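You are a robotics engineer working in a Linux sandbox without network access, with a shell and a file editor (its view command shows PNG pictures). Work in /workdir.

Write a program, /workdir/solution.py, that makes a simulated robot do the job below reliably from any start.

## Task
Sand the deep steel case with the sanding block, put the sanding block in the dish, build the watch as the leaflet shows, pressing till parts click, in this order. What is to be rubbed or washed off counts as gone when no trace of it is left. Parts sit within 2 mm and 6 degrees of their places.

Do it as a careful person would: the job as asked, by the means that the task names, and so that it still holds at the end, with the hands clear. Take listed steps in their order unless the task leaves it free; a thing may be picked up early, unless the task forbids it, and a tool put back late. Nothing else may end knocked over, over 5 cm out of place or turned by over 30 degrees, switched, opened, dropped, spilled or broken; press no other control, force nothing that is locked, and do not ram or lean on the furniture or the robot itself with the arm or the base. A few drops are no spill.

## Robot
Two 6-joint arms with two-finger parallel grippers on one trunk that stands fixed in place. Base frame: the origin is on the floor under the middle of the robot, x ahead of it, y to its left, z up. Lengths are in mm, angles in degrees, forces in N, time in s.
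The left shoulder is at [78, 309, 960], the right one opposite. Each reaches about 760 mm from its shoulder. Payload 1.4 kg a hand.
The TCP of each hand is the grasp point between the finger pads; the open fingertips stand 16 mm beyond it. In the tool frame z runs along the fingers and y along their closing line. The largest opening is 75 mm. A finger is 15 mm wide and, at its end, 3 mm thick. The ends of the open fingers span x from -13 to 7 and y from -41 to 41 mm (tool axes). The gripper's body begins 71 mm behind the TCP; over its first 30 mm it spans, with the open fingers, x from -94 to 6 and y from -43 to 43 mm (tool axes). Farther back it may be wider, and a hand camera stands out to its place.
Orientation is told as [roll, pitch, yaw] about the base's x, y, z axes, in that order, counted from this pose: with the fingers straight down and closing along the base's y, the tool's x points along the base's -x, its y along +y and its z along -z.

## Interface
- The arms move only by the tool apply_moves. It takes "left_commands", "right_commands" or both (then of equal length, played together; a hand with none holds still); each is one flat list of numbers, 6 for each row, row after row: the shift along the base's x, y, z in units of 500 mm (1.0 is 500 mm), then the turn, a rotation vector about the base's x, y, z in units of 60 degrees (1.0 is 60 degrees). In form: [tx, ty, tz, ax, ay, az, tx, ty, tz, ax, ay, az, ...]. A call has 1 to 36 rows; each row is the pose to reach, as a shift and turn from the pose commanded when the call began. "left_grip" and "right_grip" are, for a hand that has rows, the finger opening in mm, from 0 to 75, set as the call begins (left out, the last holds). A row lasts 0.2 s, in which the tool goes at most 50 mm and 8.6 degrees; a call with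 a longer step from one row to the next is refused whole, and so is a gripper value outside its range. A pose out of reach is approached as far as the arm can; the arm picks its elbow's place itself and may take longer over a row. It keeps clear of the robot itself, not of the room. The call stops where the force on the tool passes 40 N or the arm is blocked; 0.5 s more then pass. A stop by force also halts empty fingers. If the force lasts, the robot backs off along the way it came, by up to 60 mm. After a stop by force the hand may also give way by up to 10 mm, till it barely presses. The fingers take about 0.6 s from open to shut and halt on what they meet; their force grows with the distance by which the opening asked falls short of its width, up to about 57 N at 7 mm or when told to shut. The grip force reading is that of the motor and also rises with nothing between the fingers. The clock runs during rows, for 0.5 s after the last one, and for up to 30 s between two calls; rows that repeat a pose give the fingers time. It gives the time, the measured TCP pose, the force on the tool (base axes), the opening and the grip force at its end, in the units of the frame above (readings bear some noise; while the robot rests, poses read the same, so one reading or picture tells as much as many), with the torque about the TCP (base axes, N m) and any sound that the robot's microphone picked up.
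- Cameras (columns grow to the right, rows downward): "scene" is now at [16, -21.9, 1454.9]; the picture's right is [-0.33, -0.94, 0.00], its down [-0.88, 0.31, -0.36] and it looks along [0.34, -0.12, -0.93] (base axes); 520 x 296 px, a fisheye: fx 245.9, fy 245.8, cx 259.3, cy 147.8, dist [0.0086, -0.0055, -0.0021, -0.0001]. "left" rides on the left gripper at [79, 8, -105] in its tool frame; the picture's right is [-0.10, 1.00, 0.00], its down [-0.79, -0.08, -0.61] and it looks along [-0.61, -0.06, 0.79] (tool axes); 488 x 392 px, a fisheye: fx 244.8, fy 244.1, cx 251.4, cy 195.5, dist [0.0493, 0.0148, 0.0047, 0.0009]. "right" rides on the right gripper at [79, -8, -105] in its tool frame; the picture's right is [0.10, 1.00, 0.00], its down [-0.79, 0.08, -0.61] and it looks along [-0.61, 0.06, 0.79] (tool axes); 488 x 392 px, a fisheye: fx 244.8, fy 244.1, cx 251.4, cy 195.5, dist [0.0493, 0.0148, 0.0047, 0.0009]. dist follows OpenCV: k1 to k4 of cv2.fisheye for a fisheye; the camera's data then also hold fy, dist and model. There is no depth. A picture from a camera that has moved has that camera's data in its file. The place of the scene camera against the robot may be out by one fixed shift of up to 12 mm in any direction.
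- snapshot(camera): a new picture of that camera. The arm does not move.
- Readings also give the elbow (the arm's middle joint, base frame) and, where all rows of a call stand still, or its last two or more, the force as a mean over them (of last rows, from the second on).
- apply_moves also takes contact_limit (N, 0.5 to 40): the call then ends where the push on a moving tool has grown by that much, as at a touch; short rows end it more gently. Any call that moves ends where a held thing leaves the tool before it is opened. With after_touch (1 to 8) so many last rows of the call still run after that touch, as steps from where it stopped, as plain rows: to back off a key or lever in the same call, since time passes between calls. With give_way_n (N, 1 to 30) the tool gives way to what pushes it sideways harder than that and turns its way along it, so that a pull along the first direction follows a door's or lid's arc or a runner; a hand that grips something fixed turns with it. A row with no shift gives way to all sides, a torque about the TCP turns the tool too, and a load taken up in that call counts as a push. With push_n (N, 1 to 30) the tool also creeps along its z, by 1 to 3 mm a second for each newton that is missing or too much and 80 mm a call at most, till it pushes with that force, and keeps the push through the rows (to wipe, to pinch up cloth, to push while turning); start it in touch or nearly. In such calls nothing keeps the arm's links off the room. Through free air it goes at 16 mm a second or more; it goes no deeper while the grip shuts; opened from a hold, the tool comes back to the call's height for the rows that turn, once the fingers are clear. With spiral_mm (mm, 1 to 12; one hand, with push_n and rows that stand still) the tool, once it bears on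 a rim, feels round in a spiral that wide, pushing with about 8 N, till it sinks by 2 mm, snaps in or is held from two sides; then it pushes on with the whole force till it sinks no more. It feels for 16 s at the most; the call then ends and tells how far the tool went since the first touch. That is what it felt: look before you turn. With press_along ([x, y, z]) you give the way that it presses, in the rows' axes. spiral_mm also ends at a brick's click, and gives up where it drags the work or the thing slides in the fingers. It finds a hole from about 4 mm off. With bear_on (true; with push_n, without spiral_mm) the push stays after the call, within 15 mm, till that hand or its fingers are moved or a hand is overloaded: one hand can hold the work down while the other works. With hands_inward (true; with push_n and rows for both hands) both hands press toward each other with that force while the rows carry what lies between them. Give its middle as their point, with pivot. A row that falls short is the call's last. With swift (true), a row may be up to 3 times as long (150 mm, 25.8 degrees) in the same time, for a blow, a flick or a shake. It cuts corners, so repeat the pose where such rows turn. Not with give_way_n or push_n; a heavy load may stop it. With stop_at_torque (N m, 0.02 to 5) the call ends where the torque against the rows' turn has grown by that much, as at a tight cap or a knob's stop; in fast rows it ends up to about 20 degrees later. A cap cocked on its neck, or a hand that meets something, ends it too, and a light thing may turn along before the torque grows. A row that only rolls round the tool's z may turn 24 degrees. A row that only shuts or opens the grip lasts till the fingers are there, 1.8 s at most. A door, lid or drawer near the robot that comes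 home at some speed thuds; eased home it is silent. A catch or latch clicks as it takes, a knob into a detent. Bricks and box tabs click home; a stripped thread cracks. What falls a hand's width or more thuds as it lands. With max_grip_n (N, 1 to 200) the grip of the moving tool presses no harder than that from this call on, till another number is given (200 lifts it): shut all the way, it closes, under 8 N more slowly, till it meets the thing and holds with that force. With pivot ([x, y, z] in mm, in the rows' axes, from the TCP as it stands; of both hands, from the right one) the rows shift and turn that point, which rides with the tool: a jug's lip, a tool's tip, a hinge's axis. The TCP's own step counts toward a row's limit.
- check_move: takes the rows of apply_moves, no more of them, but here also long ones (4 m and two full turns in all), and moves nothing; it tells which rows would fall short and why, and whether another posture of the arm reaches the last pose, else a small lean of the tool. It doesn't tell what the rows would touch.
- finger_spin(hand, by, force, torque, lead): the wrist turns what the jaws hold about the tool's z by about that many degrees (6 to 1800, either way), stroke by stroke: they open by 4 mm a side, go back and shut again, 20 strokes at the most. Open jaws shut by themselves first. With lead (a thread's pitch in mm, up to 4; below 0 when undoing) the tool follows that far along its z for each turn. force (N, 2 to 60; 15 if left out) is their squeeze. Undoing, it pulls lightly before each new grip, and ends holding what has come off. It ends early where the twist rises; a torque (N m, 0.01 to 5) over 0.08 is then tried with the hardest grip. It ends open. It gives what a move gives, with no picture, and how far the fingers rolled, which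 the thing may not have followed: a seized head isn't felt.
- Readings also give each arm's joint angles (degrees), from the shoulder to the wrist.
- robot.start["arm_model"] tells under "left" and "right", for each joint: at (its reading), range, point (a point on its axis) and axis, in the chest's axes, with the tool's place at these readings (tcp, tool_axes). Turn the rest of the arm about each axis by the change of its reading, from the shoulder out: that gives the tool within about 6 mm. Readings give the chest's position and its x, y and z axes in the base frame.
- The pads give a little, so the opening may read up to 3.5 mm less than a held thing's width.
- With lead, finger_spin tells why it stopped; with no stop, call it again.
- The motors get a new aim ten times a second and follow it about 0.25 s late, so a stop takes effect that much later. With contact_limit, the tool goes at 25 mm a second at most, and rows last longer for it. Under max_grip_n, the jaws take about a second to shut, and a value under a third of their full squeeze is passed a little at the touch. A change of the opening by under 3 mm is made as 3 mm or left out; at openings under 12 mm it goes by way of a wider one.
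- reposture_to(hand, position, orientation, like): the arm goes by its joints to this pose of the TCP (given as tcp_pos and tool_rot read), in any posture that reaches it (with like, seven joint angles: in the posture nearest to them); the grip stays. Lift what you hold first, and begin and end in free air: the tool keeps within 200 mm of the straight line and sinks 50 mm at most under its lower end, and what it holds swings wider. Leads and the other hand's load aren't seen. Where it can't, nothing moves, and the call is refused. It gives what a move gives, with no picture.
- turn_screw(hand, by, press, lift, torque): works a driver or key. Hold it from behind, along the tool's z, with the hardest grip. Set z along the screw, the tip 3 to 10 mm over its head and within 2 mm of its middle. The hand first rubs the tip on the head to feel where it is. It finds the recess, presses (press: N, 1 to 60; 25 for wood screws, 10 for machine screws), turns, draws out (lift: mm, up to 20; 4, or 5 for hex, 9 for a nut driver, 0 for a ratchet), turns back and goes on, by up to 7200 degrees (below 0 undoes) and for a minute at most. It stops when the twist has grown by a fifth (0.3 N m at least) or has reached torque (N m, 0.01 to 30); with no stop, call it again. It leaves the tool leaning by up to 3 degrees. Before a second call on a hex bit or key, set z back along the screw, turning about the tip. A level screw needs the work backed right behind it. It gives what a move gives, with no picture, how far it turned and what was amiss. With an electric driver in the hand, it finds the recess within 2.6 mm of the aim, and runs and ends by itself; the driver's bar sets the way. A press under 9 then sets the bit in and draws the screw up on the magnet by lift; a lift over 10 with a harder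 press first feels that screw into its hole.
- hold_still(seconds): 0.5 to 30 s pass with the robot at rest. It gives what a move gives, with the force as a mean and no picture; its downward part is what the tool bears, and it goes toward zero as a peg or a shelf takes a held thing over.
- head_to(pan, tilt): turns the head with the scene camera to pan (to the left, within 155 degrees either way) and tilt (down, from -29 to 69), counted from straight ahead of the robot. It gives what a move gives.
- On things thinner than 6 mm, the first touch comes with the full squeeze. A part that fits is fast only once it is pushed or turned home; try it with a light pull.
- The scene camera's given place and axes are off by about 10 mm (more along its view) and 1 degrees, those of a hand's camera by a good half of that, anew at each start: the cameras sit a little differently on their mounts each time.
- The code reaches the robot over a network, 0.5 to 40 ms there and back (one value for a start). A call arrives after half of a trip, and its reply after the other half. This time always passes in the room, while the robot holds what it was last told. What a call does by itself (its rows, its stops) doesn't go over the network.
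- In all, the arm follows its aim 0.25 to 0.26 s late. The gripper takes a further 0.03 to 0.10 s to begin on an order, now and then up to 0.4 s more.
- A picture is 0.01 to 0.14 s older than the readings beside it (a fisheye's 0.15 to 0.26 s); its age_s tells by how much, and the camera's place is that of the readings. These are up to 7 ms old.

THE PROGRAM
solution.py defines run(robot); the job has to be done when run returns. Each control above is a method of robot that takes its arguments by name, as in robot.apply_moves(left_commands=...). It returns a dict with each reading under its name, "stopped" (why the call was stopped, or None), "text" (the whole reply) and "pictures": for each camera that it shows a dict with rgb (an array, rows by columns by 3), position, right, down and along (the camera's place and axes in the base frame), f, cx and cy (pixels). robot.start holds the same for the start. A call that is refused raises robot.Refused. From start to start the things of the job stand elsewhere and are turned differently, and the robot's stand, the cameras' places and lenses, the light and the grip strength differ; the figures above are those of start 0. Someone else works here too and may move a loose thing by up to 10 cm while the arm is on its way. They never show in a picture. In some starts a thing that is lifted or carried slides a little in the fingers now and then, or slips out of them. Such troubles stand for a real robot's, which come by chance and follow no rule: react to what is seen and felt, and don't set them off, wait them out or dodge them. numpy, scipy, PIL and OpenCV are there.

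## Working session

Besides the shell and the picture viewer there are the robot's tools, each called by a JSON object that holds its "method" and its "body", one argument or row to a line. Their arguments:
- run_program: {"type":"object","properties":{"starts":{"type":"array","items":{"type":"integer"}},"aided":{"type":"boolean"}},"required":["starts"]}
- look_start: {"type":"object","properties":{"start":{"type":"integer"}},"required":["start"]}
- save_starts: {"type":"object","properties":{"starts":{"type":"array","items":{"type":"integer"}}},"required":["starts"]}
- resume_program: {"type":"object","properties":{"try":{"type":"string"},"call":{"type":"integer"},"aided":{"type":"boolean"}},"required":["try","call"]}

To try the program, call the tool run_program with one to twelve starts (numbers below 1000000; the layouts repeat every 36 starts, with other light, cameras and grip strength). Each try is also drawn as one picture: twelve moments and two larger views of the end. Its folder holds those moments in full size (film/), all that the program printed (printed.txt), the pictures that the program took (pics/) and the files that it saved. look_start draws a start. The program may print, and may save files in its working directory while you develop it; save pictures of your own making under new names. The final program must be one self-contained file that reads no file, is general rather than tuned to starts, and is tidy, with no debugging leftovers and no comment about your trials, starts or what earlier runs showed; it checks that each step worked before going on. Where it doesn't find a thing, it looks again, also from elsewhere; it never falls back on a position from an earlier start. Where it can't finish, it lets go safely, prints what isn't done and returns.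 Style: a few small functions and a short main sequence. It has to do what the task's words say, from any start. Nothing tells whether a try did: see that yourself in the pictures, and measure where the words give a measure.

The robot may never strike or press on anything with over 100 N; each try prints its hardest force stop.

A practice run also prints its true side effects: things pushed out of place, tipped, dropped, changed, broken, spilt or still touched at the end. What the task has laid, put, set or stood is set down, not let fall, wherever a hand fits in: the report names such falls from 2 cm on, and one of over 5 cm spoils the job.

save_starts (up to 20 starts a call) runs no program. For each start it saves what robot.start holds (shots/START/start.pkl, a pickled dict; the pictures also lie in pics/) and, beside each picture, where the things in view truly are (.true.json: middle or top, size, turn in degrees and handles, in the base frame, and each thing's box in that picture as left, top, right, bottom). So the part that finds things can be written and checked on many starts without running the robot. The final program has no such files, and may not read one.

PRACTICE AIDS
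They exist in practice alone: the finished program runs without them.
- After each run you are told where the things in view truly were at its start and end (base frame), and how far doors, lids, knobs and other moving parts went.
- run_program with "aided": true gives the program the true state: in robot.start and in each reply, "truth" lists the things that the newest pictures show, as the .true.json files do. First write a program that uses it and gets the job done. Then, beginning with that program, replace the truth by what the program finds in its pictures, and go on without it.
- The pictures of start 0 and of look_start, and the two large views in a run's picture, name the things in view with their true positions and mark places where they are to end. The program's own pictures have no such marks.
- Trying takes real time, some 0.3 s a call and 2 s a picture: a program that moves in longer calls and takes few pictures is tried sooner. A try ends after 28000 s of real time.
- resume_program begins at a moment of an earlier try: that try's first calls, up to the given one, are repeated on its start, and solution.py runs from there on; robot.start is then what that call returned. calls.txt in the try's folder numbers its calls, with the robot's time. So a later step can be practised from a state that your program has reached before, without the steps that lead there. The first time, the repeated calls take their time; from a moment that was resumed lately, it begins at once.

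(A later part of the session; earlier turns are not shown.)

{"method": "run_program", "body": {
  "starts": [372,373,374,375,376,377,378,379,380,381,382,383]
}}

```text
start 372: the program ran to its end; ended at 2517 s after 1809 calls; force stops 0; side effects: none; picture: runs/076_start372/film.png
truly, at the start (base frame, mm): sanding block middle [324.0, -40.0, 751.0], turned 22.0 degrees; deep steel case middle [472.0, 0.0, 768.0], turned -90.0 degrees; dish top [480.0, -225.0, 744.0], turned -90.0 degrees; movement ring middle [487.0, 216.0, 759.0], turned -98.0 degrees; dial movement middle [477.0, 146.0, 760.0], turned -168.0 degrees; domed watch glass middle [432.0, 224.0, 759.0], turned -98.0 degrees; fluted bezel middle [422.0, 154.0, 760.0], turned -98.0 degrees; buckle strap middle [305.0, -131.0, 759.0], turned -32.0 degrees; tail strap middle [362.0, -152.0, 759.0], turned -79.0 degrees; strap rest middle [341.0, -157.0, 748.0], turned -79.0 degrees; dish middle [480.0, -225.0, 747.0], turned -90.0 degrees; watch parts board middle [455.0, 185.0, 749.0], turned -98.0 degrees; red tin middle [390.0, -445.0, 752.0], turned -80.0 degrees; watch leaflet middle [719.0, -111.0, 873.0], turned -108.0 degrees
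truly, at the end (base frame, mm): sanding block middle [475.0, -225.0, 755.0], turned 90.0 degrees; deep steel case middle [472.0, 1.0, 768.0], turned -90.0 degrees; dish top [473.0, -224.0, 744.0], turned -90.0 degrees; dial movement middle [470.0, 1.0, 768.0], turned -92.0 degrees; domed watch glass middle [470.0, 1.0, 774.0], turned -39.0 degrees; fluted bezel middle [470.0, 1.0, 775.0], turned -127.0 degrees; buckle strap middle [470.0, 67.0, 764.0], turned -91.0 degrees; tail strap middle [471.0, -80.0, 764.0], turned -89.0 degrees; red tin middle [390.0, -445.0, 752.0], turned -80.0 degrees; parcel box left front ear middle [368.0, -542.0, 741.0], turned to -0.0 degrees (shut 90.0, open 0.0); parcel box left side middle [461.0, -542.0, 741.0], turned to 0.0 degrees (shut 90.0, open 0.0); strap carton middle [510.0, -450.0, 749.0], turned -6.0 degrees; parcel box inner wall middle [321.0, -670.0, 741.0], turned to 0.0 degrees (shut 90.0, open 0.0); parcel box wall top middle [346.0, -670.0, 741.0], turned to -0.0 degrees (shut 90.0, open 0.0); strap rest middle [340.0, -159.0, 748.0], turned -78.0 degrees; parcel box front wall middle [371.0, -670.0, 741.0], turned to -0.0 degrees (shut 90.0, open 0.0)
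truly, parts that move: parcel box left front ear turns from 90 (shut) to 0 (open) degrees: -0 at the start, -0 to -0 on the way, -0 at the end; parcel box left side turns from 90 (shut) to 0 (open) degrees: 0 at the start, 0 to 0 on the way, 0 at the end; parcel box inner wall turns from 90 (shut) to 0 (open) degrees: 0 at the start, 0 to 0 on the way, 0 at the end; parcel box wall top turns from 90 (shut) to 0 (open) degrees: -0 at the start, -0 to -0 on the way, -0 at the end; parcel box front wall turns from 90 (shut) to 0 (open) degrees: -0 at the start, -0 to -0 on the way, -0 at the end; parcel box left back ear turns from 90 (shut) to 0 (open) degrees: 0 at the start, 0 to 0 on the way, 0 at the end; parcel box left lid wing turns from 90 (shut) to 0 (open) degrees: 0 at the start, 0 to 0 on the way, 0 at the end

start 373: the program ran to its end; ended at 2196 s after 1572 calls; force stops 0; side effects: none; picture: runs/076_start373/film.png
truly, at the start (base frame, mm): sanding block middle [343.0, -87.0, 751.0], turned 130.0 degrees; deep steel case middle [472.0, -50.0, 768.0], turned -90.0 degrees; dish top [475.0, -262.0, 744.0], turned 38.0 degrees; movement ring middle [437.0, 221.0, 759.0], turned -75.0 degrees; dial movement middle [456.0, 154.0, 760.0], turned -145.0 degrees; domed watch glass middle [383.0, 206.0, 759.0], turned -75.0 degrees; fluted bezel middle [402.0, 139.0, 760.0], turned -75.0 degrees; buckle strap middle [419.0, -332.0, 742.0], turned -97.0 degrees; tail strap middle [373.0, -263.0, 759.0], turned -90.0 degrees; strap rest middle [352.0, -265.0, 748.0], turned -89.0 degrees; watch parts board middle [420.0, 180.0, 749.0], turned -75.0 degrees; dish middle [475.0, -262.0, 747.0], turned 38.0 degrees; red tin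 middle [390.0, -495.0, 752.0], turned -80.0 degrees; watch leaflet middle [694.0, -146.0, 873.0], turned -86.0 degrees; strap carton middle [510.0, -500.0, 749.0], turned -6.0 degrees; parcel box left front ear middle [368.0, -592.0, 741.0], turned to -0.0 degrees (shut 90.0, open 0.0)
truly, at the end (base frame, mm): sanding block middle [476.0, -264.0, 755.0], turned 68.0 degrees; deep steel case middle [472.0, -51.0, 768.0], turned -89.0 degrees; dish top [475.0, -262.0, 744.0], turned 38.0 degrees; dial movement middle [470.0, -51.0, 768.0], turned -88.0 degrees; domed watch glass middle [470.0, -51.0, 774.0], turned -41.0 degrees; fluted bezel middle [470.0, -51.0, 775.0], turned -74.0 degrees; buckle strap middle [468.0, 16.0, 764.0], turned -87.0 degrees; tail strap middle [472.0, -132.0, 764.0], turned -88.0 degrees; red tin middle [390.0, -495.0, 752.0], turned -80.0 degrees; strap rest middle [352.0, -265.0, 748.0], turned -89.0 degrees; parcel box left front ear middle [368.0, -592.0, 741.0], turned to -0.0 degrees (shut 90.0, open 0.0); strap carton middle [510.0, -500.0, 749.0], turned -6.0 degrees; dish middle [475.0, -262.0, 747.0], turned 38.0 degrees; parcel box left side middle [461.0, -592.0, 741.0], turned to 0.0 degrees (shut 90.0, open 0.0); watch parts board middle [420.0, 180.0, 749.0], turned -75.0 degrees; parcel box inner wall middle [321.0, -720.0, 741.0], turned to 0.0 degrees (shut 90.0, open 0.0)
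truly, parts that move: parcel box left front ear turns from 90 (shut) to 0 (open) degrees: -0 at the start, -0 to -0 on the way, -0 at the end; parcel box left side turns from 90 (shut) to 0 (open) degrees: 0 at the start, 0 to 0 on the way, 0 at the end; parcel box left back ear turns from 90 (shut) to 0 (open) degrees: 0 at the start, 0 to 0 on the way, 0 at the end; parcel box front wall turns from 90 (shut) to 0 (open) degrees: -0 at the start, -0 to -0 on the way, -0 at the end; parcel box inner wall turns from 90 (shut) to 0 (open) degrees: 0 at the start, 0 to 0 on the way, 0 at the end; parcel box wall top turns from 90 (shut) to 0 (open) degrees: -0 at the start, -0 to -0 on the way, -0 at the end; parcel box left lid wing turns from 90 (shut) to 0 (open) degrees: 0 at the start, 0 to 0 on the way, 0 at the end

start 374: the program ran to its end; ended at 2549 s after 1757 calls; force stops 0; side effects: none; picture: runs/076_start374/film.png
truly, at the start (base frame, mm): sanding block middle [344.0, -4.0, 751.0], turned -68.0 degrees; deep steel case middle [472.0, 0.0, 768.0], turned -90.0 degrees; dish top [480.0, -225.0, 744.0], turned -90.0 degrees; movement ring middle [378.0, 211.0, 759.0], turned -90.0 degrees; dial movement middle [378.0, 141.0, 760.0], turned -160.0 degrees; domed watch glass middle [322.0, 211.0, 759.0], turned -90.0 degrees; fluted bezel middle [322.0, 141.0, 760.0], turned -90.0 degrees; buckle strap middle [435.0, -121.0, 748.0], turned -50.0 degrees; tail strap middle [366.0, -199.0, 759.0], turned -83.0 degrees; watch parts board middle [350.0, 176.0, 749.0], turned -90.0 degrees; strap rest middle [344.0, -203.0, 748.0], turned -83.0 degrees; dish middle [480.0, -225.0, 747.0], turned -90.0 degrees; red tin middle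 [390.0, -445.0, 752.0], turned -80.0 degrees; watch leaflet middle [688.0, -94.0, 873.0], turned -83.0 degrees; strap carton middle [510.0, -450.0, 749.0], turned -6.0 degrees
truly, at the end (base frame, mm): sanding block middle [481.0, -224.0, 755.0], turned 90.0 degrees; deep steel case middle [472.0, 1.0, 768.0], turned -88.0 degrees; dish top [480.0, -225.0, 744.0], turned -90.0 degrees; dial movement middle [470.0, 1.0, 768.0], turned -88.0 degrees; domed watch glass middle [470.0, 1.0, 774.0], turned 109.0 degrees; fluted bezel middle [470.0, 1.0, 775.0], turned -90.0 degrees; buckle strap middle [469.0, 67.0, 764.0], turned -90.0 degrees; tail strap middle [473.0, -80.0, 764.0], turned -88.0 degrees; red tin middle [390.0, -445.0, 752.0], turned -80.0 degrees; parcel box left front ear middle [369.0, -542.0, 741.0], turned to -0.0 degrees (shut 90.0, open 0.0); strap rest middle [344.0, -203.0, 748.0], turned -83.0 degrees; parcel box left side middle [462.0, -542.0, 741.0], turned to 0.0 degrees (shut 90.0, open 0.0); strap carton middle [510.0, -450.0, 749.0], turned -6.0 degrees; watch parts board middle [350.0, 177.0, 749.0], turned -90.0 degrees; parcel box inner wall middle [322.0, -670.0, 741.0], turned to 0.0 degrees (shut 90.0, open 0.0); parcel box wall top middle [346.0, -670.0, 741.0], turned to -0.0 degrees (shut 90.0, open 0.0)
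truly, parts that move: parcel box left front ear turns from 90 (shut) to 0 (open) degrees: -0 at the start, -0 to -0 on the way, -0 at the end; parcel box left side turns from 90 (shut) to 0 (open) degrees: 0 at the start, 0 to 0 on the way, 0 at the end; parcel box inner wall turns from 90 (shut) to 0 (open) degrees: 0 at the start, 0 to 0 on the way, 0 at the end; parcel box wall top turns from 90 (shut) to 0 (open) degrees: -0 at the start, -0 to -0 on the way, -0 at the end; parcel box left back ear turns from 90 (shut) to 0 (open) degrees: 0 at the start, 0 to 0 on the way, 0 at the end; parcel box front wall turns from 90 (shut) to 0 (open) degrees: -0 at the start, -0 to -0 on the way, -0 at the end
the dial slipped out
the glass slipped out
no hold on the glass serves
the fingers missed the buckle strap

start 375: the program ran to its end; ended at 2322 s after 1695 calls; force stops 0; side effects: none; picture: runs/076_start375/film.png
truly, at the start (base frame, mm): sanding block middle [324.0, -31.0, 751.0], turned 71.0 degrees; deep steel case middle [472.0, 50.0, 768.0], turned -90.0 degrees; dish top [480.0, -175.0, 744.0], turned -90.0 degrees; movement ring middle [485.0, 259.0, 759.0], turned -93.0 degrees; dial movement middle [481.0, 189.0, 760.0], turned -163.0 degrees; domed watch glass middle [429.0, 262.0, 759.0], turned -93.0 degrees; fluted bezel middle [425.0, 192.0, 760.0], turned -93.0 degrees; buckle strap middle [372.0, 36.0, 742.0], turned 164.0 degrees; tail strap middle [373.0, -201.0, 759.0], turned -79.0 degrees; strap rest middle [351.0, -207.0, 748.0], turned -79.0 degrees; watch parts board middle [455.0, 226.0, 749.0], turned -93.0 degrees; dish middle [480.0, -175.0, 747.0], turned -90.0 degrees; red tin middle [390.0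, -395.0, 752.0], turned -80.0 degrees; watch leaflet middle [642.0, 79.0, 873.0], turned -87.0 degrees
truly, at the end (base frame, mm): sanding block middle [480.0, -172.0, 755.0], turned -59.0 degrees; deep steel case middle [472.0, 50.0, 768.0], turned -91.0 degrees; dish top [480.0, -175.0, 744.0], turned -90.0 degrees; dial movement middle [470.0, 50.0, 768.0], turned -92.0 degrees; domed watch glass middle [469.0, 50.0, 774.0], turned 116.0 degrees; fluted bezel middle [469.0, 50.0, 775.0], turned -92.0 degrees; buckle strap middle [471.0, 117.0, 764.0], turned -92.0 degrees; tail strap middle [469.0, -31.0, 764.0], turned -90.0 degrees; red tin middle [390.0, -395.0, 752.0], turned -80.0 degrees; parcel box left front ear middle [368.0, -492.0, 741.0], turned to -0.0 degrees (shut 90.0, open 0.0); parcel box inner wall middle [321.0, -620.0, 741.0], turned to 0.0 degrees (shut 90.0, open 0.0); parcel box left side middle [461.0, -492.0, 741.0], turned to 0.0 degrees (shut 90.0, open 0.0); parcel box wall top middle [346.0, -620.0, 741.0], turned to -0.0 degrees (shut 90.0, open 0.0); strap rest middle [352.0, -207.0, 748.0], turned -79.0 degrees; parcel box front wall middle [371.0, -620.0, 741.0], turned to -0.0 degrees (shut 90.0, open 0.0); strap carton middle [510.0, -400.0, 749.0], turned -6.0 degrees
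truly, parts that move: parcel box left front ear turns from 90 (shut) to 0 (open) degrees: -0 at the start, -0 to -0 on the way, -0 at the end; parcel box left side turns from 90 (shut) to 0 (open) degrees: 0 at the start, 0 to 0 on the way, 0 at the end; parcel box inner wall turns from 90 (shut) to 0 (open) degrees: 0 at the start, 0 to 0 on the way, 0 at the end; parcel box wall top turns from 90 (shut) to 0 (open) degrees: -0 at the start, -0 to -0 on the way, -0 at the end; parcel box front wall turns from 90 (shut) to 0 (open) degrees: -0 at the start, -0 to -0 on the way, -0 at the end; parcel box left back ear turns from 90 (shut) to 0 (open) degrees: 0 at the start, 0 to 0 on the way, 0 at the end; parcel box left lid wing turns from 90 (shut) to 0 (open) degrees: 0 at the start, 0 to 0 on the way, 0 at the end

start 376: the program ran to its end; ended at 2441 s after 1734 calls; force stops 0; side effects: none; picture: runs/076_start376/film.png
truly, at the start (base frame, mm): sanding block middle [320.0, 189.0, 751.0], turned 125.0 degrees; deep steel case middle [472.0, -50.0, 768.0], turned -90.0 degrees; dish top [480.0, -275.0, 744.0], turned -90.0 degrees; movement ring middle [487.0, 199.0, 759.0], turned -61.0 degrees; dial movement middle [521.0, 138.0, 760.0], turned -131.0 degrees; domed watch glass middle [438.0, 172.0, 759.0], turned -61.0 degrees; fluted bezel middle [472.0, 111.0, 760.0], turned -61.0 degrees; buckle strap middle [304.0, -333.0, 742.0], turned -177.0 degrees; tail strap middle [392.0, -186.0, 759.0], turned -89.0 degrees; strap rest middle [370.0, -187.0, 748.0], turned -89.0 degrees; dish middle [480.0, -275.0, 747.0], turned -90.0 degrees; red tin middle [390.0, -495.0, 752.0], turned -80.0 degrees; watch parts board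 middle [480.0, 155.0, 749.0], turned -61.0 degrees; watch leaflet middle [706.0, -77.0, 873.0], turned -82.0 degrees
truly, at the end (base frame, mm): sanding block middle [480.0, -275.0, 755.0], turned 0.0 degrees; deep steel case middle [472.0, -49.0, 768.0], turned -88.0 degrees; dish top [480.0, -275.0, 744.0], turned -90.0 degrees; dial movement middle [470.0, -49.0, 768.0], turned -87.0 degrees; domed watch glass middle [470.0, -50.0, 774.0], turned -30.0 degrees; fluted bezel middle [470.0, -50.0, 775.0], turned -59.0 degrees; buckle strap middle [467.0, 17.0, 764.0], turned -87.0 degrees; tail strap middle [473.0, -130.0, 764.0], turned -88.0 degrees; red tin middle [390.0, -495.0, 752.0], turned -80.0 degrees; parcel box left front ear middle [369.0, -592.0, 741.0], turned to -0.0 degrees (shut 90.0, open 0.0); strap rest middle [370.0, -187.0, 748.0], turned -89.0 degrees; dish middle [480.0, -275.0, 747.0], turned -90.0 degrees; strap carton middle [510.0, -500.0, 749.0], turned -6.0 degrees; parcel box left side middle [462.0, -592.0, 741.0], turned to 0.0 degrees (shut 90.0, open 0.0); parcel box inner wall middle [322.0, -720.0, 741.0], turned to 0.0 degrees (shut 90.0, open 0.0); parcel box wall top middle [346.0, -720.0, 741.0], turned to -0.0 degrees (shut 90.0, open 0.0)
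truly, parts that move: parcel box left front ear turns from 90 (shut) to 0 (open) degrees: -0 at the start, -0 to -0 on the way, -0 at the end; parcel box left side turns from 90 (shut) to 0 (open) degrees: 0 at the start, 0 to 0 on the way, 0 at the end; parcel box inner wall turns from 90 (shut) to 0 (open) degrees: 0 at the start, 0 to 0 on the way, 0 at the end; parcel box left back ear turns from 90 (shut) to 0 (open) degrees: 0 at the start, 0 to 0 on the way, 0 at the end; parcel box wall top turns from 90 (shut) to 0 (open) degrees: -0 at the start, -0 to -0 on the way, -0 at the end; parcel box front wall turns from 90 (shut) to 0 (open) degrees: -0 at the start, -0 to -0 on the way, -0 at the end

start 377: the program ran to its end; ended at 2740 s after 1952 calls; force stops 0; side effects: none; picture: runs/076_start377/film.png
truly, at the start (base frame, mm): sanding block middle [510.0, 44.0, 751.0], turned 124.0 degrees; deep steel case middle [572.0, 0.0, 768.0], turned -90.0 degrees; dish top [580.0, -225.0, 744.0], turned -90.0 degrees; movement ring middle [522.0, 236.0, 759.0], turned -57.0 degrees; dial movement middle [561.0, 177.0, 760.0], turned -127.0 degrees; domed watch glass middle [476.0, 205.0, 759.0], turned -57.0 degrees; fluted bezel middle [514.0, 147.0, 760.0], turned -57.0 degrees; buckle strap middle [466.0, -45.0, 742.0], turned -137.0 degrees; tail strap middle [467.0, -240.0, 759.0], turned -64.0 degrees; strap rest middle [448.0, -251.0, 748.0], turned -64.0 degrees; dish middle [580.0, -225.0, 747.0], turned -90.0 degrees; red tin middle [490.0, -445.0, 752.0], turned -80.0 degrees
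truly, at the end (base frame, mm): sanding block middle [581.0, -224.0, 755.0], turned 122.0 degrees; deep steel case middle [572.0, -1.0, 768.0], turned -92.0 degrees; dish top [580.0, -225.0, 744.0], turned -90.0 degrees; dial movement middle [570.0, -1.0, 768.0], turned -92.0 degrees; domed watch glass middle [570.0, -1.0, 774.0], turned -128.0 degrees; fluted bezel middle [570.0, -1.0, 775.0], turned -149.0 degrees; buckle strap middle [572.0, 66.0, 764.0], turned -92.0 degrees; tail strap middle [567.0, -81.0, 764.0], turned -92.0 degrees; red tin middle [490.0, -445.0, 752.0], turned -80.0 degrees; parcel box left front ear middle [469.0, -542.0, 741.0], turned to -0.0 degrees (shut 90.0, open 0.0); strap rest middle [448.0, -251.0, 748.0], turned -64.0 degrees; parcel box inner wall middle [422.0, -670.0, 741.0], turned to 0.0 degrees (shut 90.0, open 0.0); parcel box wall top middle [446.0, -670.0, 741.0], turned to -0.0 degrees (shut 90.0, open 0.0); parcel box left side middle [562.0, -542.0, 741.0], turned to 0.0 degrees (shut 90.0, open 0.0); parcel box front wall middle [471.0, -670.0, 741.0], turned to -0.0 degrees (shut 90.0, open 0.0); watch parts board middle [518.0, 192.0, 749.0], turned -57.0 degrees
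truly, parts that move: parcel box left front ear turns from 90 (shut) to 0 (open) degrees: -0 at the start, -0 to -0 on the way, -0 at the end; parcel box inner wall turns from 90 (shut) to 0 (open) degrees: 0 at the start, 0 to 0 on the way, 0 at the end; parcel box wall top turns from 90 (shut) to 0 (open) degrees: -0 at the start, -0 to -0 on the way, -0 at the end; parcel box left side turns from 90 (shut) to 0 (open) degrees: 0 at the start, 0 to 0 on the way, 0 at the end; parcel box front wall turns from 90 (shut) to 0 (open) degrees: -0 at the start, -0 to -0 on the way, -0 at the end; parcel box left back ear turns from 90 (shut) to 0 (open) degrees: 0 at the start, 0 to 0 on the way, 0 at the end; parcel box left lid wing turns from 90 (shut) to 0 (open) degrees: 0 at the start, 0 to 0 on the way, 0 at the end

start 378: the program ran to its end; ended at 4672 s after 2772 calls; force stops 0; side effects: none; picture: runs/076_start378/film.png
truly, at the start (base frame, mm): sanding block middle [348.0, -130.0, 751.0], turned -142.0 degrees; deep steel case middle [472.0, -50.0, 768.0], turned -90.0 degrees; dish top [480.0, -275.0, 744.0], turned -90.0 degrees; movement ring middle [397.0, 113.0, 759.0], turned -114.0 degrees; dial movement middle [370.0, 49.0, 760.0], turned 176.0 degrees; domed watch glass middle [346.0, 136.0, 759.0], turned -114.0 degrees; fluted bezel middle [318.0, 72.0, 760.0], turned -114.0 degrees; buckle strap middle [303.0, -244.0, 742.0], turned 73.0 degrees; tail strap middle [371.0, -293.0, 759.0], turned -107.0 degrees; watch parts board middle [358.0, 93.0, 749.0], turned -114.0 degrees; strap rest middle [349.0, -288.0, 748.0], turned -107.0 degrees; dish middle [480.0, -275.0, 747.0], turned -90.0 degrees; watch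 leaflet middle [671.0, -88.0, 873.0], turned -89.0 degrees; red tin middle [390.0, -495.0, 752.0], turned -80.0 degrees
truly, at the end (base frame, mm): sanding block middle [480.0, -277.0, 755.0], turned -90.0 degrees; deep steel case middle [473.0, -50.0, 768.0], turned -90.0 degrees; dish top [480.0, -275.0, 744.0], turned -90.0 degrees; dial movement middle [470.0, -51.0, 768.0], turned -88.0 degrees; domed watch glass middle [470.0, -50.0, 774.0], turned -114.0 degrees; fluted bezel middle [470.0, -50.0, 775.0], turned -108.0 degrees; buckle strap middle [470.0, 16.0, 764.0], turned -89.0 degrees; tail strap middle [486.0, -139.0, 756.0], turned -93.0 degrees; red tin middle [390.0, -495.0, 752.0], turned -80.0 degrees; strap rest middle [357.0, -293.0, 748.0], turned -114.0 degrees; parcel box left front ear middle [369.0, -592.0, 741.0], turned to -0.0 degrees (shut 90.0, open 0.0); strap carton middle [510.0, -500.0, 749.0], turned -6.0 degrees; parcel box left side middle [462.0, -592.0, 741.0], turned to 0.0 degrees (shut 90.0, open 0.0); dish middle [480.0, -275.0, 747.0], turned -90.0 degrees; parcel box inner wall middle [322.0, -720.0, 741.0], turned to 0.0 degrees (shut 90.0, open 0.0); parcel box wall top middle [346.0, -720.0, 741.0], turned to -0.0 degrees (shut 90.0, open 0.0)
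truly, parts that move: parcel box left front ear turns from 90 (shut) to 0 (open) degrees: -0 at the start, -0 to -0 on the way, -0 at the end; parcel box left side turns from 90 (shut) to 0 (open) degrees: 0 at the start, 0 to 0 on the way, 0 at the end; parcel box inner wall turns from 90 (shut) to 0 (open) degrees: 0 at the start, 0 to 0 on the way, 0 at the end; parcel box left back ear turns from 90 (shut) to 0 (open) degrees: 0 at the start, 0 to 0 on the way, 0 at the end; parcel box wall top turns from 90 (shut) to 0 (open) degrees: -0 at the start, -0 to -0 on the way, -0 at the end
the fingers missed the buckle strap
the tail strap is not to be seen
the tail strap is not to be seen
the tail strap is not to be seen
the tail strap is not to be seen
the tail strap is not to be seen
the tail strap is not to be seen
the tail strap is not to be seen
the tail strap is not to be seen
the tail strap is not to be seen
the tail strap is not to be seen
the tail strap is not to be seen
the tail strap is not to be seen
12 tries have failed; not done: fitting the tail strap, making sure that the block is still in the dish, squaring the watch in its holder

start 379: the program ran to its end; ended at 2690 s after 1926 calls; force stops 0; side effects: none; picture: runs/076_start379/film.png
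truly, at the start (base frame, mm): sanding block middle [384.0, -10.0, 751.0], turned 52.0 degrees; deep steel case middle [572.0, -50.0, 768.0], turned -90.0 degrees; dish top [580.0, -275.0, 744.0], turned -90.0 degrees; movement ring middle [523.0, 194.0, 759.0], turned -104.0 degrees; dial movement middle [506.0, 126.0, 760.0], turned -174.0 degrees; domed watch glass middle [468.0, 208.0, 759.0], turned -104.0 degrees; fluted bezel middle [451.0, 140.0, 760.0], turned -104.0 degrees; buckle strap middle [481.0, -12.0, 742.0], turned 128.0 degrees; tail strap middle [455.0, -183.0, 759.0], turned -81.0 degrees; strap rest middle [434.0, -188.0, 748.0], turned -81.0 degrees; dish middle [580.0, -275.0, 747.0], turned -90.0 degrees; watch parts board middle [487.0, 167.0, 749.0], turned -104.0 degrees
truly, at the end (base frame, mm): sanding block middle [580.0, -276.0, 755.0], turned 60.0 degrees; deep steel case middle [573.0, -50.0, 768.0], turned -90.0 degrees; dish top [580.0, -273.0, 744.0], turned -90.0 degrees; dial movement middle [570.0, -50.0, 768.0], turned -90.0 degrees; domed watch glass middle [570.0, -50.0, 774.0], turned -135.0 degrees; fluted bezel middle [570.0, -50.0, 775.0], turned -106.0 degrees; buckle strap middle [569.0, 16.0, 764.0], turned -88.0 degrees; tail strap middle [571.0, -131.0, 764.0], turned -89.0 degrees; red tin middle [490.0, -495.0, 752.0], turned -80.0 degrees; parcel box left front ear middle [469.0, -592.0, 741.0], turned to -0.0 degrees (shut 90.0, open 0.0); strap rest middle [434.0, -188.0, 748.0], turned -81.0 degrees; watch parts board middle [487.0, 167.0, 749.0], turned -104.0 degrees; parcel box inner wall middle [422.0, -720.0, 741.0], turned to 0.0 degrees (shut 90.0, open 0.0); parcel box left side middle [562.0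, -592.0, 741.0], turned to 0.0 degrees (shut 90.0, open 0.0); dish middle [580.0, -273.0, 747.0], turned -90.0 degrees; strap carton middle [610.0, -500.0, 749.0], turned -6.0 degrees
truly, parts that move: parcel box left front ear turns from 90 (shut) to 0 (open) degrees: -0 at the start, -0 to -0 on the way, -0 at the end; parcel box left side turns from 90 (shut) to 0 (open) degrees: 0 at the start, 0 to 0 on the way, 0 at the end; parcel box inner wall turns from 90 (shut) to 0 (open) degrees: 0 at the start, 0 to 0 on the way, 0 at the end; parcel box wall top turns from 90 (shut) to 0 (open) degrees: -0 at the start, -0 to -0 on the way, -0 at the end; parcel box left back ear turns from 90 (shut) to 0 (open) degrees: 0 at the start, 0 to 0 on the way, 0 at the end

start 380: the program ran to its end; ended at 2361 s after 1750 calls; force stops 0; side effects: none; picture: runs/076_start380/film.png
truly, at the start (base frame, mm): sanding block middle [354.0, -3.0, 751.0], turned 40.0 degrees; deep steel case middle [472.0, 50.0, 768.0], turned -90.0 degrees; dish top [462.0, -198.0, 744.0], turned -84.0 degrees; movement ring middle [413.0, 270.0, 759.0], turned -127.0 degrees; dial movement middle [371.0, 214.0, 760.0], turned 163.0 degrees; domed watch glass middle [368.0, 303.0, 759.0], turned -127.0 degrees; fluted bezel middle [326.0, 248.0, 760.0], turned -127.0 degrees; buckle strap middle [481.0, -122.0, 752.0], turned -131.0 degrees; tail strap middle [369.0, -174.0, 759.0], turned -83.0 degrees; strap rest middle [348.0, -178.0, 748.0], turned -83.0 degrees; watch parts board middle [370.0, 259.0, 749.0], turned -127.0 degrees; dish middle [462.0, -198.0, 747.0], turned -84.0 degrees; red tin middle [390.0, -395.0, 752.0], turned -80.0 degrees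; watch leaflet middle [688.0, -5.0, 873.0], turned -89.0 degrees
truly, at the end (base frame, mm): sanding block middle [457.0, -201.0, 755.0], turned -53.0 degrees; deep steel case middle [472.0, 50.0, 768.0], turned -90.0 degrees; dish top [457.0, -204.0, 744.0], turned -84.0 degrees; dial movement middle [470.0, 50.0, 768.0], turned -90.0 degrees; domed watch glass middle [470.0, 50.0, 774.0], turned -126.0 degrees; fluted bezel middle [470.0, 50.0, 775.0], turned -127.0 degrees; buckle strap middle [469.0, 117.0, 764.0], turned -89.0 degrees; tail strap middle [470.0, -31.0, 764.0], turned -90.0 degrees; red tin middle [390.0, -395.0, 752.0], turned -80.0 degrees; parcel box left front ear middle [368.0, -492.0, 741.0], turned to -0.0 degrees (shut 90.0, open 0.0); watch parts board middle [369.0, 259.0, 749.0], turned -127.0 degrees; parcel box left side middle [461.0, -492.0, 741.0], turned to 0.0 degrees (shut 90.0, open 0.0); parcel box inner wall middle [321.0, -620.0, 741.0], turned to 0.0 degrees (shut 90.0, open 0.0); parcel box wall top middle [346.0, -620.0, 741.0], turned to -0.0 degrees (shut 90.0, open 0.0); parcel box front wall middle [371.0, -620.0, 741.0], turned to -0.0 degrees (shut 90.0, open 0.0); strap carton middle [510.0, -400.0, 749.0], turned -6.0 degrees
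truly, parts that move: parcel box left front ear turns from 90 (shut) to 0 (open) degrees: -0 at the start, -0 to -0 on the way, -0 at the end; parcel box left side turns from 90 (shut) to 0 (open) degrees: 0 at the start, 0 to 0 on the way, 0 at the end; parcel box inner wall turns from 90 (shut) to 0 (open) degrees: 0 at the start, 0 to 0 on the way, 0 at the end; parcel box wall top turns from 90 (shut) to 0 (open) degrees: -0 at the start, -0 to -0 on the way, -0 at the end; parcel box front wall turns from 90 (shut) to 0 (open) degrees: -0 at the start, -0 to -0 on the way, -0 at the end; parcel box left back ear turns from 90 (shut) to 0 (open) degrees: 0 at the start, 0 to 0 on the way, 0 at the end
the buckle strap slipped out
the right arm was stopped

start 381: the program ran to its end; ended at 1609 s after 1236 calls; force stops 1, the hardest at 40 N; side effects: none; picture: runs/076_start381/film.png
truly, at the start (base frame, mm): sanding block middle [490.0, -168.0, 751.0], turned -176.0 degrees; deep steel case middle [472.0, 0.0, 768.0], turned -90.0 degrees; dish top [343.0, 50.0, 744.0], turned 165.0 degrees; movement ring middle [376.0, 247.0, 759.0], turned -67.0 degrees; dial movement middle [403.0, 183.0, 760.0], turned -137.0 degrees; domed watch glass middle [324.0, 225.0, 759.0], turned -67.0 degrees; fluted bezel middle [352.0, 161.0, 760.0], turned -67.0 degrees; buckle strap middle [404.0, -157.0, 742.0], turned -108.0 degrees; tail strap middle [470.0, -280.0, 759.0], turned -103.0 degrees; watch parts board middle [364.0, 204.0, 749.0], turned -67.0 degrees; dish middle [343.0, 50.0, 747.0], turned 165.0 degrees; strap rest middle [449.0, -276.0, 748.0], turned -103.0 degrees; watch leaflet middle [692.0, -39.0, 873.0], turned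 -78.0 degrees; red tin middle [390.0, -445.0, 752.0], turned -80.0 degrees
truly, at the end (base frame, mm): sanding block middle [342.0, -45.0, 751.0], turned 60.0 degrees; deep steel case middle [419.0, -12.0, 749.0], turned -111.0 degrees; dish top [315.0, 70.0, 744.0], turned 146.0 degrees; movement ring middle [376.0, 247.0, 759.0], turned -67.0 degrees; dial movement middle [403.0, 183.0, 760.0], turned -137.0 degrees; domed watch glass middle [324.0, 225.0, 759.0], turned -67.0 degrees; fluted bezel middle [352.0, 161.0, 760.0], turned -67.0 degrees; buckle strap middle [404.0, -157.0, 742.0], turned -108.0 degrees; tail strap middle [470.0, -280.0, 759.0], turned -103.0 degrees; red tin middle [390.0, -445.0, 752.0], turned -80.0 degrees; parcel box left front ear middle [368.0, -542.0, 741.0], turned to -0.0 degrees (shut 90.0, open 0.0); strap rest middle [449.0, -276.0, 748.0], turned -103.0 degrees; parcel box left side middle [461.0, -542.0, 741.0], turned to 0.0 degrees (shut 90.0, open 0.0); watch parts board middle [364.0, 204.0, 749.0], turned -67.0 degrees; strap carton middle [510.0, -450.0, 749.0], turned -6.0 degrees; parcel box inner wall middle [321.0, -670.0, 741.0], turned to 0.0 degrees (shut 90.0, open 0.0)
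truly, parts that move: parcel box left front ear turns from 90 (shut) to 0 (open) degrees: -0 at the start, -0 to -0 on the way, -0 at the end; parcel box left side turns from 90 (shut) to 0 (open) degrees: 0 at the start, 0 to 0 on the way, 0 at the end; parcel box inner wall turns from 90 (shut) to 0 (open) degrees: 0 at the start, 0 to 0 on the way, 0 at the end; parcel box left back ear turns from 90 (shut) to 0 (open) degrees: 0 at the start, 0 to 0 on the way, 0 at the end; parcel box wall top turns from 90 (shut) to 0 (open) degrees: -0 at the start, -0 to -0 on the way, -0 at the end
the right arm lost its way on the rim
the right arm lost its way on the rim
the left arm lost its way on the rim
the case has left its holder; not done: sanding the case, putting the block in the dish, fitting the ring, fitting the dial, fitting the glass, fitting the bezel, fitting the buckle strap, fitting the tail strap, making sure that the block is still in the dish, squaring the watch in its holder

start 382: the program ran to its end; ended at 2625 s after 1829 calls; force stops 0; side effects: none; picture: runs/076_start382/film.png
truly, at the start (base frame, mm): sanding block middle [491.0, 33.0, 751.0], turned 103.0 degrees; deep steel case middle [572.0, 50.0, 768.0], turned -90.0 degrees; dish top [580.0, -175.0, 744.0], turned -90.0 degrees; movement ring middle [498.0, 237.0, 759.0], turned -93.0 degrees; dial movement middle [494.0, 167.0, 760.0], turned -163.0 degrees; domed watch glass middle [442.0, 240.0, 759.0], turned -93.0 degrees; fluted bezel middle [438.0, 170.0, 760.0], turned -93.0 degrees; buckle strap middle [404.0, -131.0, 755.0], turned 11.0 degrees; tail strap middle [475.0, -106.0, 759.0], turned -63.0 degrees; strap rest middle [455.0,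 -117.0, 748.0], turned -63.0 degrees; dish middle [580.0, -175.0, 747.0], turned -90.0 degrees; red tin middle [490.0, -395.0, 752.0], turned -80.0 degrees; watch parts board middle [468.0, 204.0, 749.0], turned -93.0 degrees
truly, at the end (base frame, mm): sanding block middle [580.0, -175.0, 755.0], turned -29.0 degrees; deep steel case middle [573.0, 50.0, 768.0], turned -90.0 degrees; dish top [580.0, -175.0, 744.0], turned -90.0 degrees; dial movement middle [571.0, 50.0, 768.0], turned -90.0 degrees; domed watch glass middle [571.0, 50.0, 774.0], turned -93.0 degrees; fluted bezel middle [571.0, 50.0, 775.0], turned -94.0 degrees; buckle strap middle [571.0, 116.0, 764.0], turned -90.0 degrees; tail strap middle [571.0, -31.0, 764.0], turned -90.0 degrees; red tin middle [490.0, -395.0, 752.0], turned -80.0 degrees; parcel box left front ear middle [468.0, -492.0, 741.0], turned to -0.0 degrees (shut 90.0, open 0.0); parcel box inner wall middle [421.0, -620.0, 741.0], turned to 0.0 degrees (shut 90.0, open 0.0); parcel box wall top middle [446.0, -620.0, 741.0], turned to -0.0 degrees (shut 90.0, open 0.0); watch parts board middle [468.0, 204.0, 749.0], turned -93.0 degrees; parcel box front wall middle [471.0, -620.0, 741.0], turned to -0.0 degrees (shut 90.0, open 0.0); parcel box left side middle [561.0, -492.0, 741.0], turned to 0.0 degrees (shut 90.0, open 0.0); strap rest middle [456.0, -117.0, 748.0], turned -64.0 degrees
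truly, parts that move: parcel box left front ear turns from 90 (shut) to 0 (open) degrees: -0 at the start, -0 to -0 on the way, -0 at the end; parcel box inner wall turns from 90 (shut) to 0 (open) degrees: 0 at the start, 0 to 0 on the way, 0 at the end; parcel box wall top turns from 90 (shut) to 0 (open) degrees: -0 at the start, -0 to -0 on the way, -0 at the end; parcel box front wall turns from 90 (shut) to 0 (open) degrees: -0 at the start, -0 to -0 on the way, -0 at the end; parcel box left side turns from 90 (shut) to 0 (open) degrees: 0 at the start, 0 to 0 on the way, 0 at the end; parcel box left back ear turns from 90 (shut) to 0 (open) degrees: 0 at the start, 0 to 0 on the way, 0 at the end; parcel box left lid wing turns from 90 (shut) to 0 (open) degrees: 0 at the start, 0 to 0 on the way, 0 at the end
the left arm can't reach

start 383: the program ran to its end; ended at 2423 s after 1711 calls; force stops 0; side effects: none; picture: runs/076_start383/film.png
truly, at the start (base frame, mm): sanding block middle [313.0, 18.0, 751.0], turned -117.0 degrees; deep steel case middle [472.0, 0.0, 768.0], turned -90.0 degrees; dish top [513.0, -209.0, 744.0], turned -109.0 degrees; movement ring middle [504.0, 255.0, 759.0], turned -103.0 degrees; dial movement middle [489.0, 186.0, 760.0], turned -173.0 degrees; domed watch glass middle [450.0, 267.0, 759.0], turned -103.0 degrees; fluted bezel middle [435.0, 199.0, 760.0], turned -103.0 degrees; buckle strap middle [496.0, -203.0, 752.0], turned 37.0 degrees; tail strap middle [386.0, -137.0, 759.0], turned -93.0 degrees; strap rest middle [364.0, -137.0, 748.0], turned -93.0 degrees; dish middle [513.0, -209.0, 747.0], turned -109.0 degrees; red tin middle [390.0, -445.0, 752.0], turned -80.0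 degrees; watch parts board middle [469.0, 227.0, 749.0], turned -103.0 degrees; strap carton middle [510.0, -450.0, 749.0], turned -6.0 degrees; watch leaflet middle [716.0, -117.0, 873.0], turned -101.0 degrees
truly, at the end (base frame, mm): sanding block middle [514.0, -211.0, 755.0], turned -78.0 degrees; deep steel case middle [472.0, 0.0, 768.0], turned -90.0 degrees; dish top [513.0, -209.0, 744.0], turned -109.0 degrees; dial movement middle [469.0, 0.0, 768.0], turned -89.0 degrees; domed watch glass middle [469.0, 0.0, 774.0], turned -42.0 degrees; fluted bezel middle [469.0, 0.0, 775.0], turned 108.0 degrees; buckle strap middle [469.0, 67.0, 764.0], turned -90.0 degrees; tail strap middle [470.0, -81.0, 764.0], turned -90.0 degrees; red tin middle [390.0, -445.0, 752.0], turned -80.0 degrees; parcel box left front ear middle [368.0, -542.0, 741.0], turned to -0.0 degrees (shut 90.0, open 0.0); parcel box left side middle [461.0, -542.0, 741.0], turned to 0.0 degrees (shut 90.0, open 0.0); strap carton middle [510.0, -450.0, 749.0], turned -6.0 degrees; parcel box inner wall middle [321.0, -670.0, 741.0], turned to 0.0 degrees (shut 90.0, open 0.0); parcel box wall top middle [346.0, -670.0, 741.0], turned to -0.0 degrees (shut 90.0, open 0.0); parcel box front wall middle [371.0, -670.0, 741.0], turned to -0.0 degrees (shut 90.0, open 0.0); watch parts board middle [469.0, 227.0, 749.0], turned -102.0 degrees
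truly, parts that move: parcel box left front ear turns from 90 (shut) to 0 (open) degrees: -0 at the start, -0 to -0 on the way, -0 at the end; parcel box left side turns from 90 (shut) to 0 (open) degrees: 0 at the start, 0 to 0 on the way, 0 at the end; parcel box inner wall turns from 90 (shut) to 0 (open) degrees: 0 at the start, 0 to 0 on the way, 0 at the end; parcel box wall top turns from 90 (shut) to 0 (open) degrees: -0 at the start, -0 to -0 on the way, -0 at the end; parcel box front wall turns from 90 (shut) to 0 (open) degrees: -0 at the start, -0 to -0 on the way, -0 at the end; parcel box left back ear turns from 90 (shut) to 0 (open) degrees: 0 at the start, 0 to 0 on the way, 0 at the end
the movement ring slipped out
```

```bash
cd /workdir && cat dev/cp.py
cat runs/076_start378/printed.txt | head -3; head -5 runs/076_start378/calls.txt | cut -c1-200; ls runs/076_start378 | head; ls runs/076_start378/pics | wc -l
```

```text
# cp.py RUN START list T0 T1 | cp.py RUN START full|tip|x,y,z scale size cols call call ... : pictures of a clean run
import sys,glob,json,re,cv2,numpy as np
run,st=int(sys.argv[1]),int(sys.argv[2]); D=f'/workdir/runs/{run:03d}_start{st}'
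T={int(l.split()[0]):float(l.split()[1]) for l in open(D+'/calls.txt') if l[0].isdigit()}
F={int(re.search(r'/(\d+)_',p[len(D):])[1]):p for p in glob.glob(D+'/pics/*.json') if 'true' not in p and 'scene' not in p}
C=[int(l.split()[0]) for l in open(D+'/calls.txt') if 'snapshot' in l]; F=dict(zip(C,[F[k] for k in sorted(F) if k]))
def proj(j,p):
    l=np.array([j['right'],j['down'],j['along']])@(np.array(p)-j['position']); r=np.hypot(*l[:2]); a=np.arctan2(r,l[2])
    return l[:2]/r*a*np.polyval([*j['dist'][::-1],1],a*a)*[j['f'],j['fy']]+[j['cx'],j['cy']]
def tip(j): return np.array(j['position'])+144*np.array(j['along'])-11*np.array(j['down'])
if sys.argv[3]=='list':
    for n in sorted(F):
        if float(sys.argv[4])<=T.get(n,0)<=float(sys.argv[5]): j=json.load(open(F[n])); print(n,F[n].split('_')[-1][0],int(T.get(n,0)),*np.round(tip(j)).astype(int),end=' | ')
    sys.exit()
mode,scale,size,cols=sys.argv[3],float(sys.argv[4]),int(sys.argv[5]),int(sys.argv[6]); ims=[]
for n in map(int,sys.argv[7:]):
    j=json.load(open(F[n])); im=cv2.resize(cv2.imread(F[n][:-4]+'png'),None,fx=scale,fy=scale,interpolation=cv2.INTER_CUBIC)
    if mode!='full':
        c=proj(j,tip(j) if mode=='tip' else list(map(float,mode.split(',')))); im=cv2.getRectSubPix(im,(int(2*size*scale),int(1.6*size*scale)),tuple(map(float,np.clip(c,0,[487,391])*scale)))
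    im=(255*(im[::-1,::-1]/255.)**.8).astype(np.uint8).copy(); cv2.putText(im,f'{n} {int(T.get(n,0))}s',(3,14),0,.5,(0,0,255),1); ims.append(im)
while len(ims)%cols: ims.append(0*ims[0])
cv2.imwrite('/workdir/v/a.png',np.vstack([np.hstack(ims[k:k+cols]) for k in range(0,len(ims),cols)]))
the fingers missed the buckle strap
the tail strap is not to be seen
the tail strap is not to be seen
1 6.4 s reposture_to
2 14.1 s apply_moves
3 15.0 s apply_moves
4 15.7 s reposture_to
5 16.5 s reposture_to
calls.txt
film
film.png
pics
printed.txt
solution.py
672
```

View /workdir/runs/076_start378/film.png

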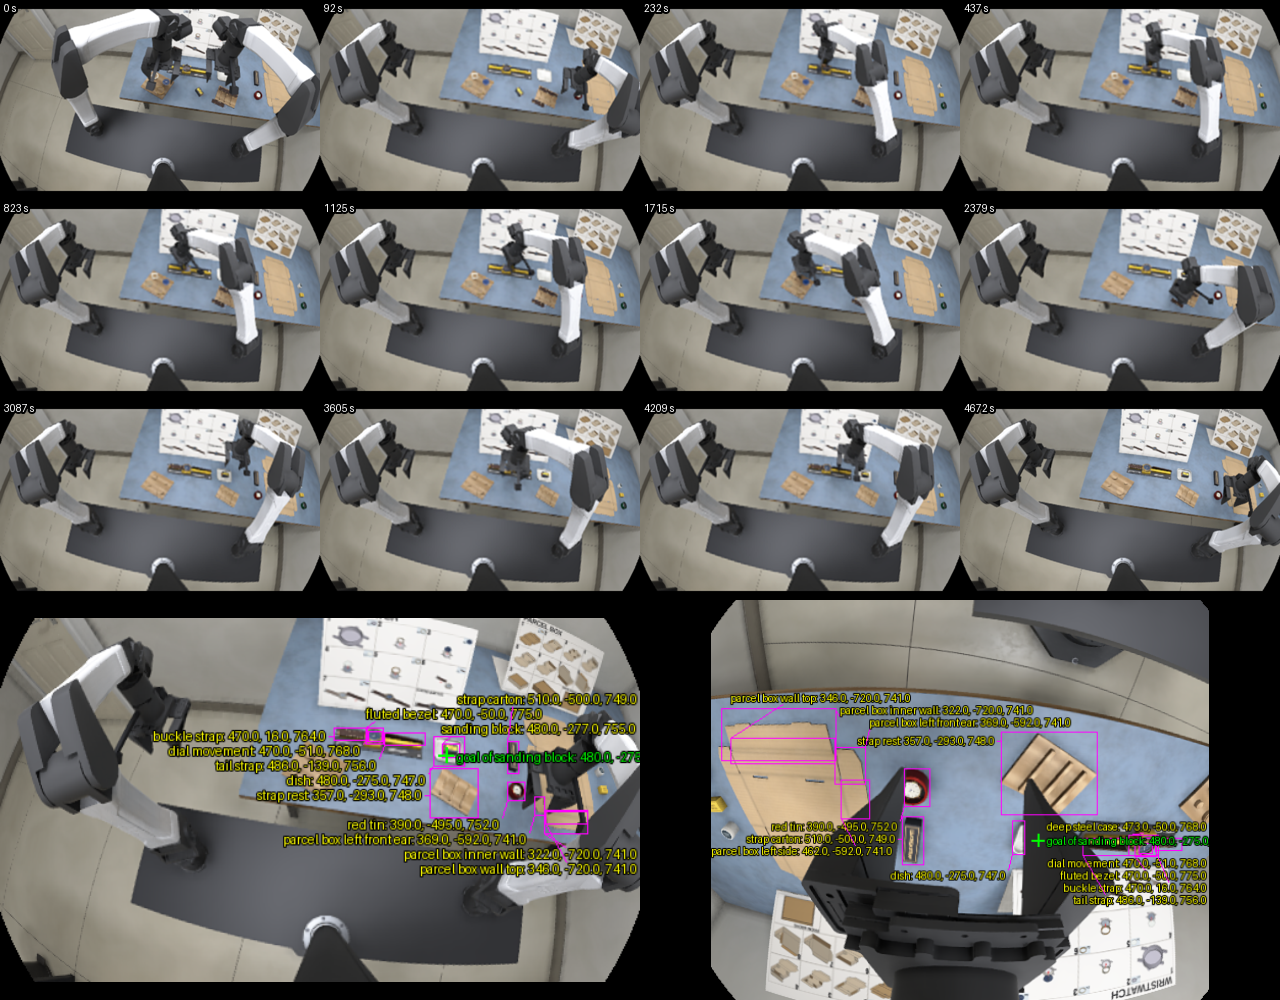

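```bash
cd /workdir && python3 dev/cp.py 76 378 list 2340 2800; echo; python3 dev/cp.py 76 381 list 100 1609
```

```text
1696 r 2353 302 -241 783 | 1701 r 2382 311 -220 784 | 1707 r 2413 305 -235 747 | 1713 r 2420 303 -234 739 | 1718 r 2426 299 -242 753 | 1725 r 2463 321 -83 785 | 1731 r 2470 319 -79 747 | 1737 r 2477 321 -81 740 | 1747 r 2498 322 -84 783 | 1753 r 2507 322 -81 747 | 1759 r 2514 321 -81 740 | 1764 r 2520 317 -77 753 | 1771 r 2535 469 7 789 | 1777 r 2541 470 7 776 | 1791 r 2557 470 6 770 | 1797 r 2563 471 4 770 | 1803 r 2570 471 6 772 | 1808 r 2575 471 5 793 | 1813 r 2585 489 -49 793 | 1818 r 2594 468 -28 810 | 1823 r 2603 480 -38 784 | 1829 r 2609 477 -38 778 | 1835 r 2616 478 -37 775 | 1846 r 2630 491 -51 794 | 1851 r 2634 474 -51 787 | 1857 r 2641 474 -52 779 | 1863 r 2647 475 -54 772 | 1876 r 2662 493 -54 794 | 1882 r 2677 375 -295 782 | 1888 r 2687 374 -298 763 | 1894 r 2694 374 -297 755 | 1899 r 2700 370 -305 768 | 1905 r 2712 474 -133 786 | 1911 r 2718 471 -134 774 | 1925 r 2736 474 -131 767 | 1931 r 2743 472 -130 769 | 1936 r 2748 471 -132 789 | 1941 r 2759 492 -53 798 | 1946 r 2768 494 -162 815 | 1951 r 2776 504 -225 861 | 1956 r 2790 387 -204 862 | 
49 r 105 452 -225 863 | 54 r 142 494 -172 782 | 60 r 150 495 -171 751 | 66 r 156 496 -173 743 | 70 r 161 494 -174 759 | 76 r 172 485 5 795 | 82 r 178 485 5 786 | 88 r 185 486 7 782 | 119 r 220 484 4 793 | 125 r 226 487 5 789 | 131 r 232 487 4 782 | 179 r 286 488 5 798 | 185 r 293 486 2 788 | 191 r 299 487 3 782 | 239 r 354 483 -21 791 | 245 r 361 484 -21 788 | 251 r 367 485 -20 780 | 299 r 422 483 -18 796 | 305 r 428 485 -20 788 | 311 r 435 484 -20 780 | 359 r 495 461 -20 795 | 365 r 501 460 -19 787 | 371 r 508 461 -20 783 | 419 r 561 460 -18 797 | 425 r 567 462 -20 790 | 431 r 574 461 -21 782 | 480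 r 635 462 5 796 | 486 r 642 462 6 788 | 492 r 648 462 6 781 | 540 r 710 462 6 797 | 546 r 716 461 7 788 | 552 r 723 460 4 781 | 600 r 784 419 7 818 | 605 r 794 482 10 799 | 611 r 800 485 6 788 | 617 r 806 487 5 782 | 665 r 866 486 5 799 | 671 r 873 483 4 789 | 677 r 879 484 8 783 | 688 r 899 347 -52 794 | 694 r 906 348 -55 754 | 700 r 913 348 -54 746 | 714 l 947 342 -55 791 | 720 l 955 341 -56 763 | 726 l 961 340 -55 756 | 730 l 966 339 -53 772 | 736 l 975 480 5 805 | 742 l 981 479 6 794 | 748 l 987 480 7 791 | 796 l 1046 484 -17 804 | 802 l 1053 482 -19 795 | 808 l 1059 481 -21 788 | 857 l 1124 481 -20 805 | 863 l 1130 481 -20 799 | 869 l 1137 483 -17 787 | 875 l 1143 481 -19 787 | 906 l 1184 481 -21 806 | 912 l 1190 483 -20 798 | 918 l 1196 482 -21 789 | 967 l 1261 459 -21 801 | 973 l 1267 458 -24 795 | 979 l 1274 459 -24 788 | 1028 l 1337 460 -24 805 | 1034 l 1343 459 -23 796 | 1040 l 1350 459 -24 787 | 1089 l 1416 457 -4 805 | 1095 l 1423 456 -1 794 | 1101 l 1429 457 -3 790 | 1150 l 1490 457 -1 803 | 1156 l 1496 456 -2 794 | 1162 l 1503 456 -2 786 | 1211 l 1568 444 -29 822 | 1216 l 1576 339 -61 797 | 1222 l 1583 337 -62 761 | 1228 l 1590 337 -64 756 | 
```

```bash
cd /workdir && python3 dev/cp.py 76 378 tip 2.0 100 3 1894 1899 1905 1911 1925 1931 1936 1941 1946; sed -n 1900,1945p runs/076_start378/calls.txt | tr '\n' ';' | cut -c1-1500
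```

```text
1900 2702.5 s apply_moves;1901 2703.2 s reposture_to;1902 2710.2 s apply_moves;1903 2710.9 s reposture_to;1904 2712.0 s hold_still;1905 2712.0 s snapshot;1906 2713.7 s apply_moves;1907 2714.9 s apply_moves;1908 2716.0 s apply_moves;1909 2717.5 s apply_moves;1910 2718.6 s hold_still;1911 2718.7 s snapshot;1912 2720.6 s apply_moves;1913 2721.7 s apply_moves;1914 2722.8 s apply_moves;1915 2724.4 s apply_moves;1916 2726.1 s apply_moves;1917 2727.2 s apply_moves;1918 2728.4 s apply_moves;1919 2729.9 s apply_moves;1920 2731.4 s apply_moves;1921 2732.6 s apply_moves;1922 2733.7 s apply_moves;1923 2735.2 s apply_moves;1924 2736.3 s hold_still;1925 2736.3 s snapshot;1926 2738.3 s apply_moves;1927 2739.4 s apply_moves;1928 2740.5 s apply_moves;1929 2742.1 s apply_moves;1930 2743.2 s hold_still;1931 2743.2 s snapshot;1932 2744.9 s apply_moves;1933 2746.2 s apply_moves;1934 2747.3 s apply_moves;1935 2748.4 s hold_still;1936 2748.5 s snapshot;1937 2750.5 s reposture_to;1938 2758.0 s apply_moves;1939 2758.8 s reposture_to;1940 2759.8 s hold_still;1941 2759.9 s snapshot;1942 2762.2 s reposture_to;1943 2766.1 s apply_moves;1944 2766.9 s reposture_to;1945 2768.0 s hold_still;
```

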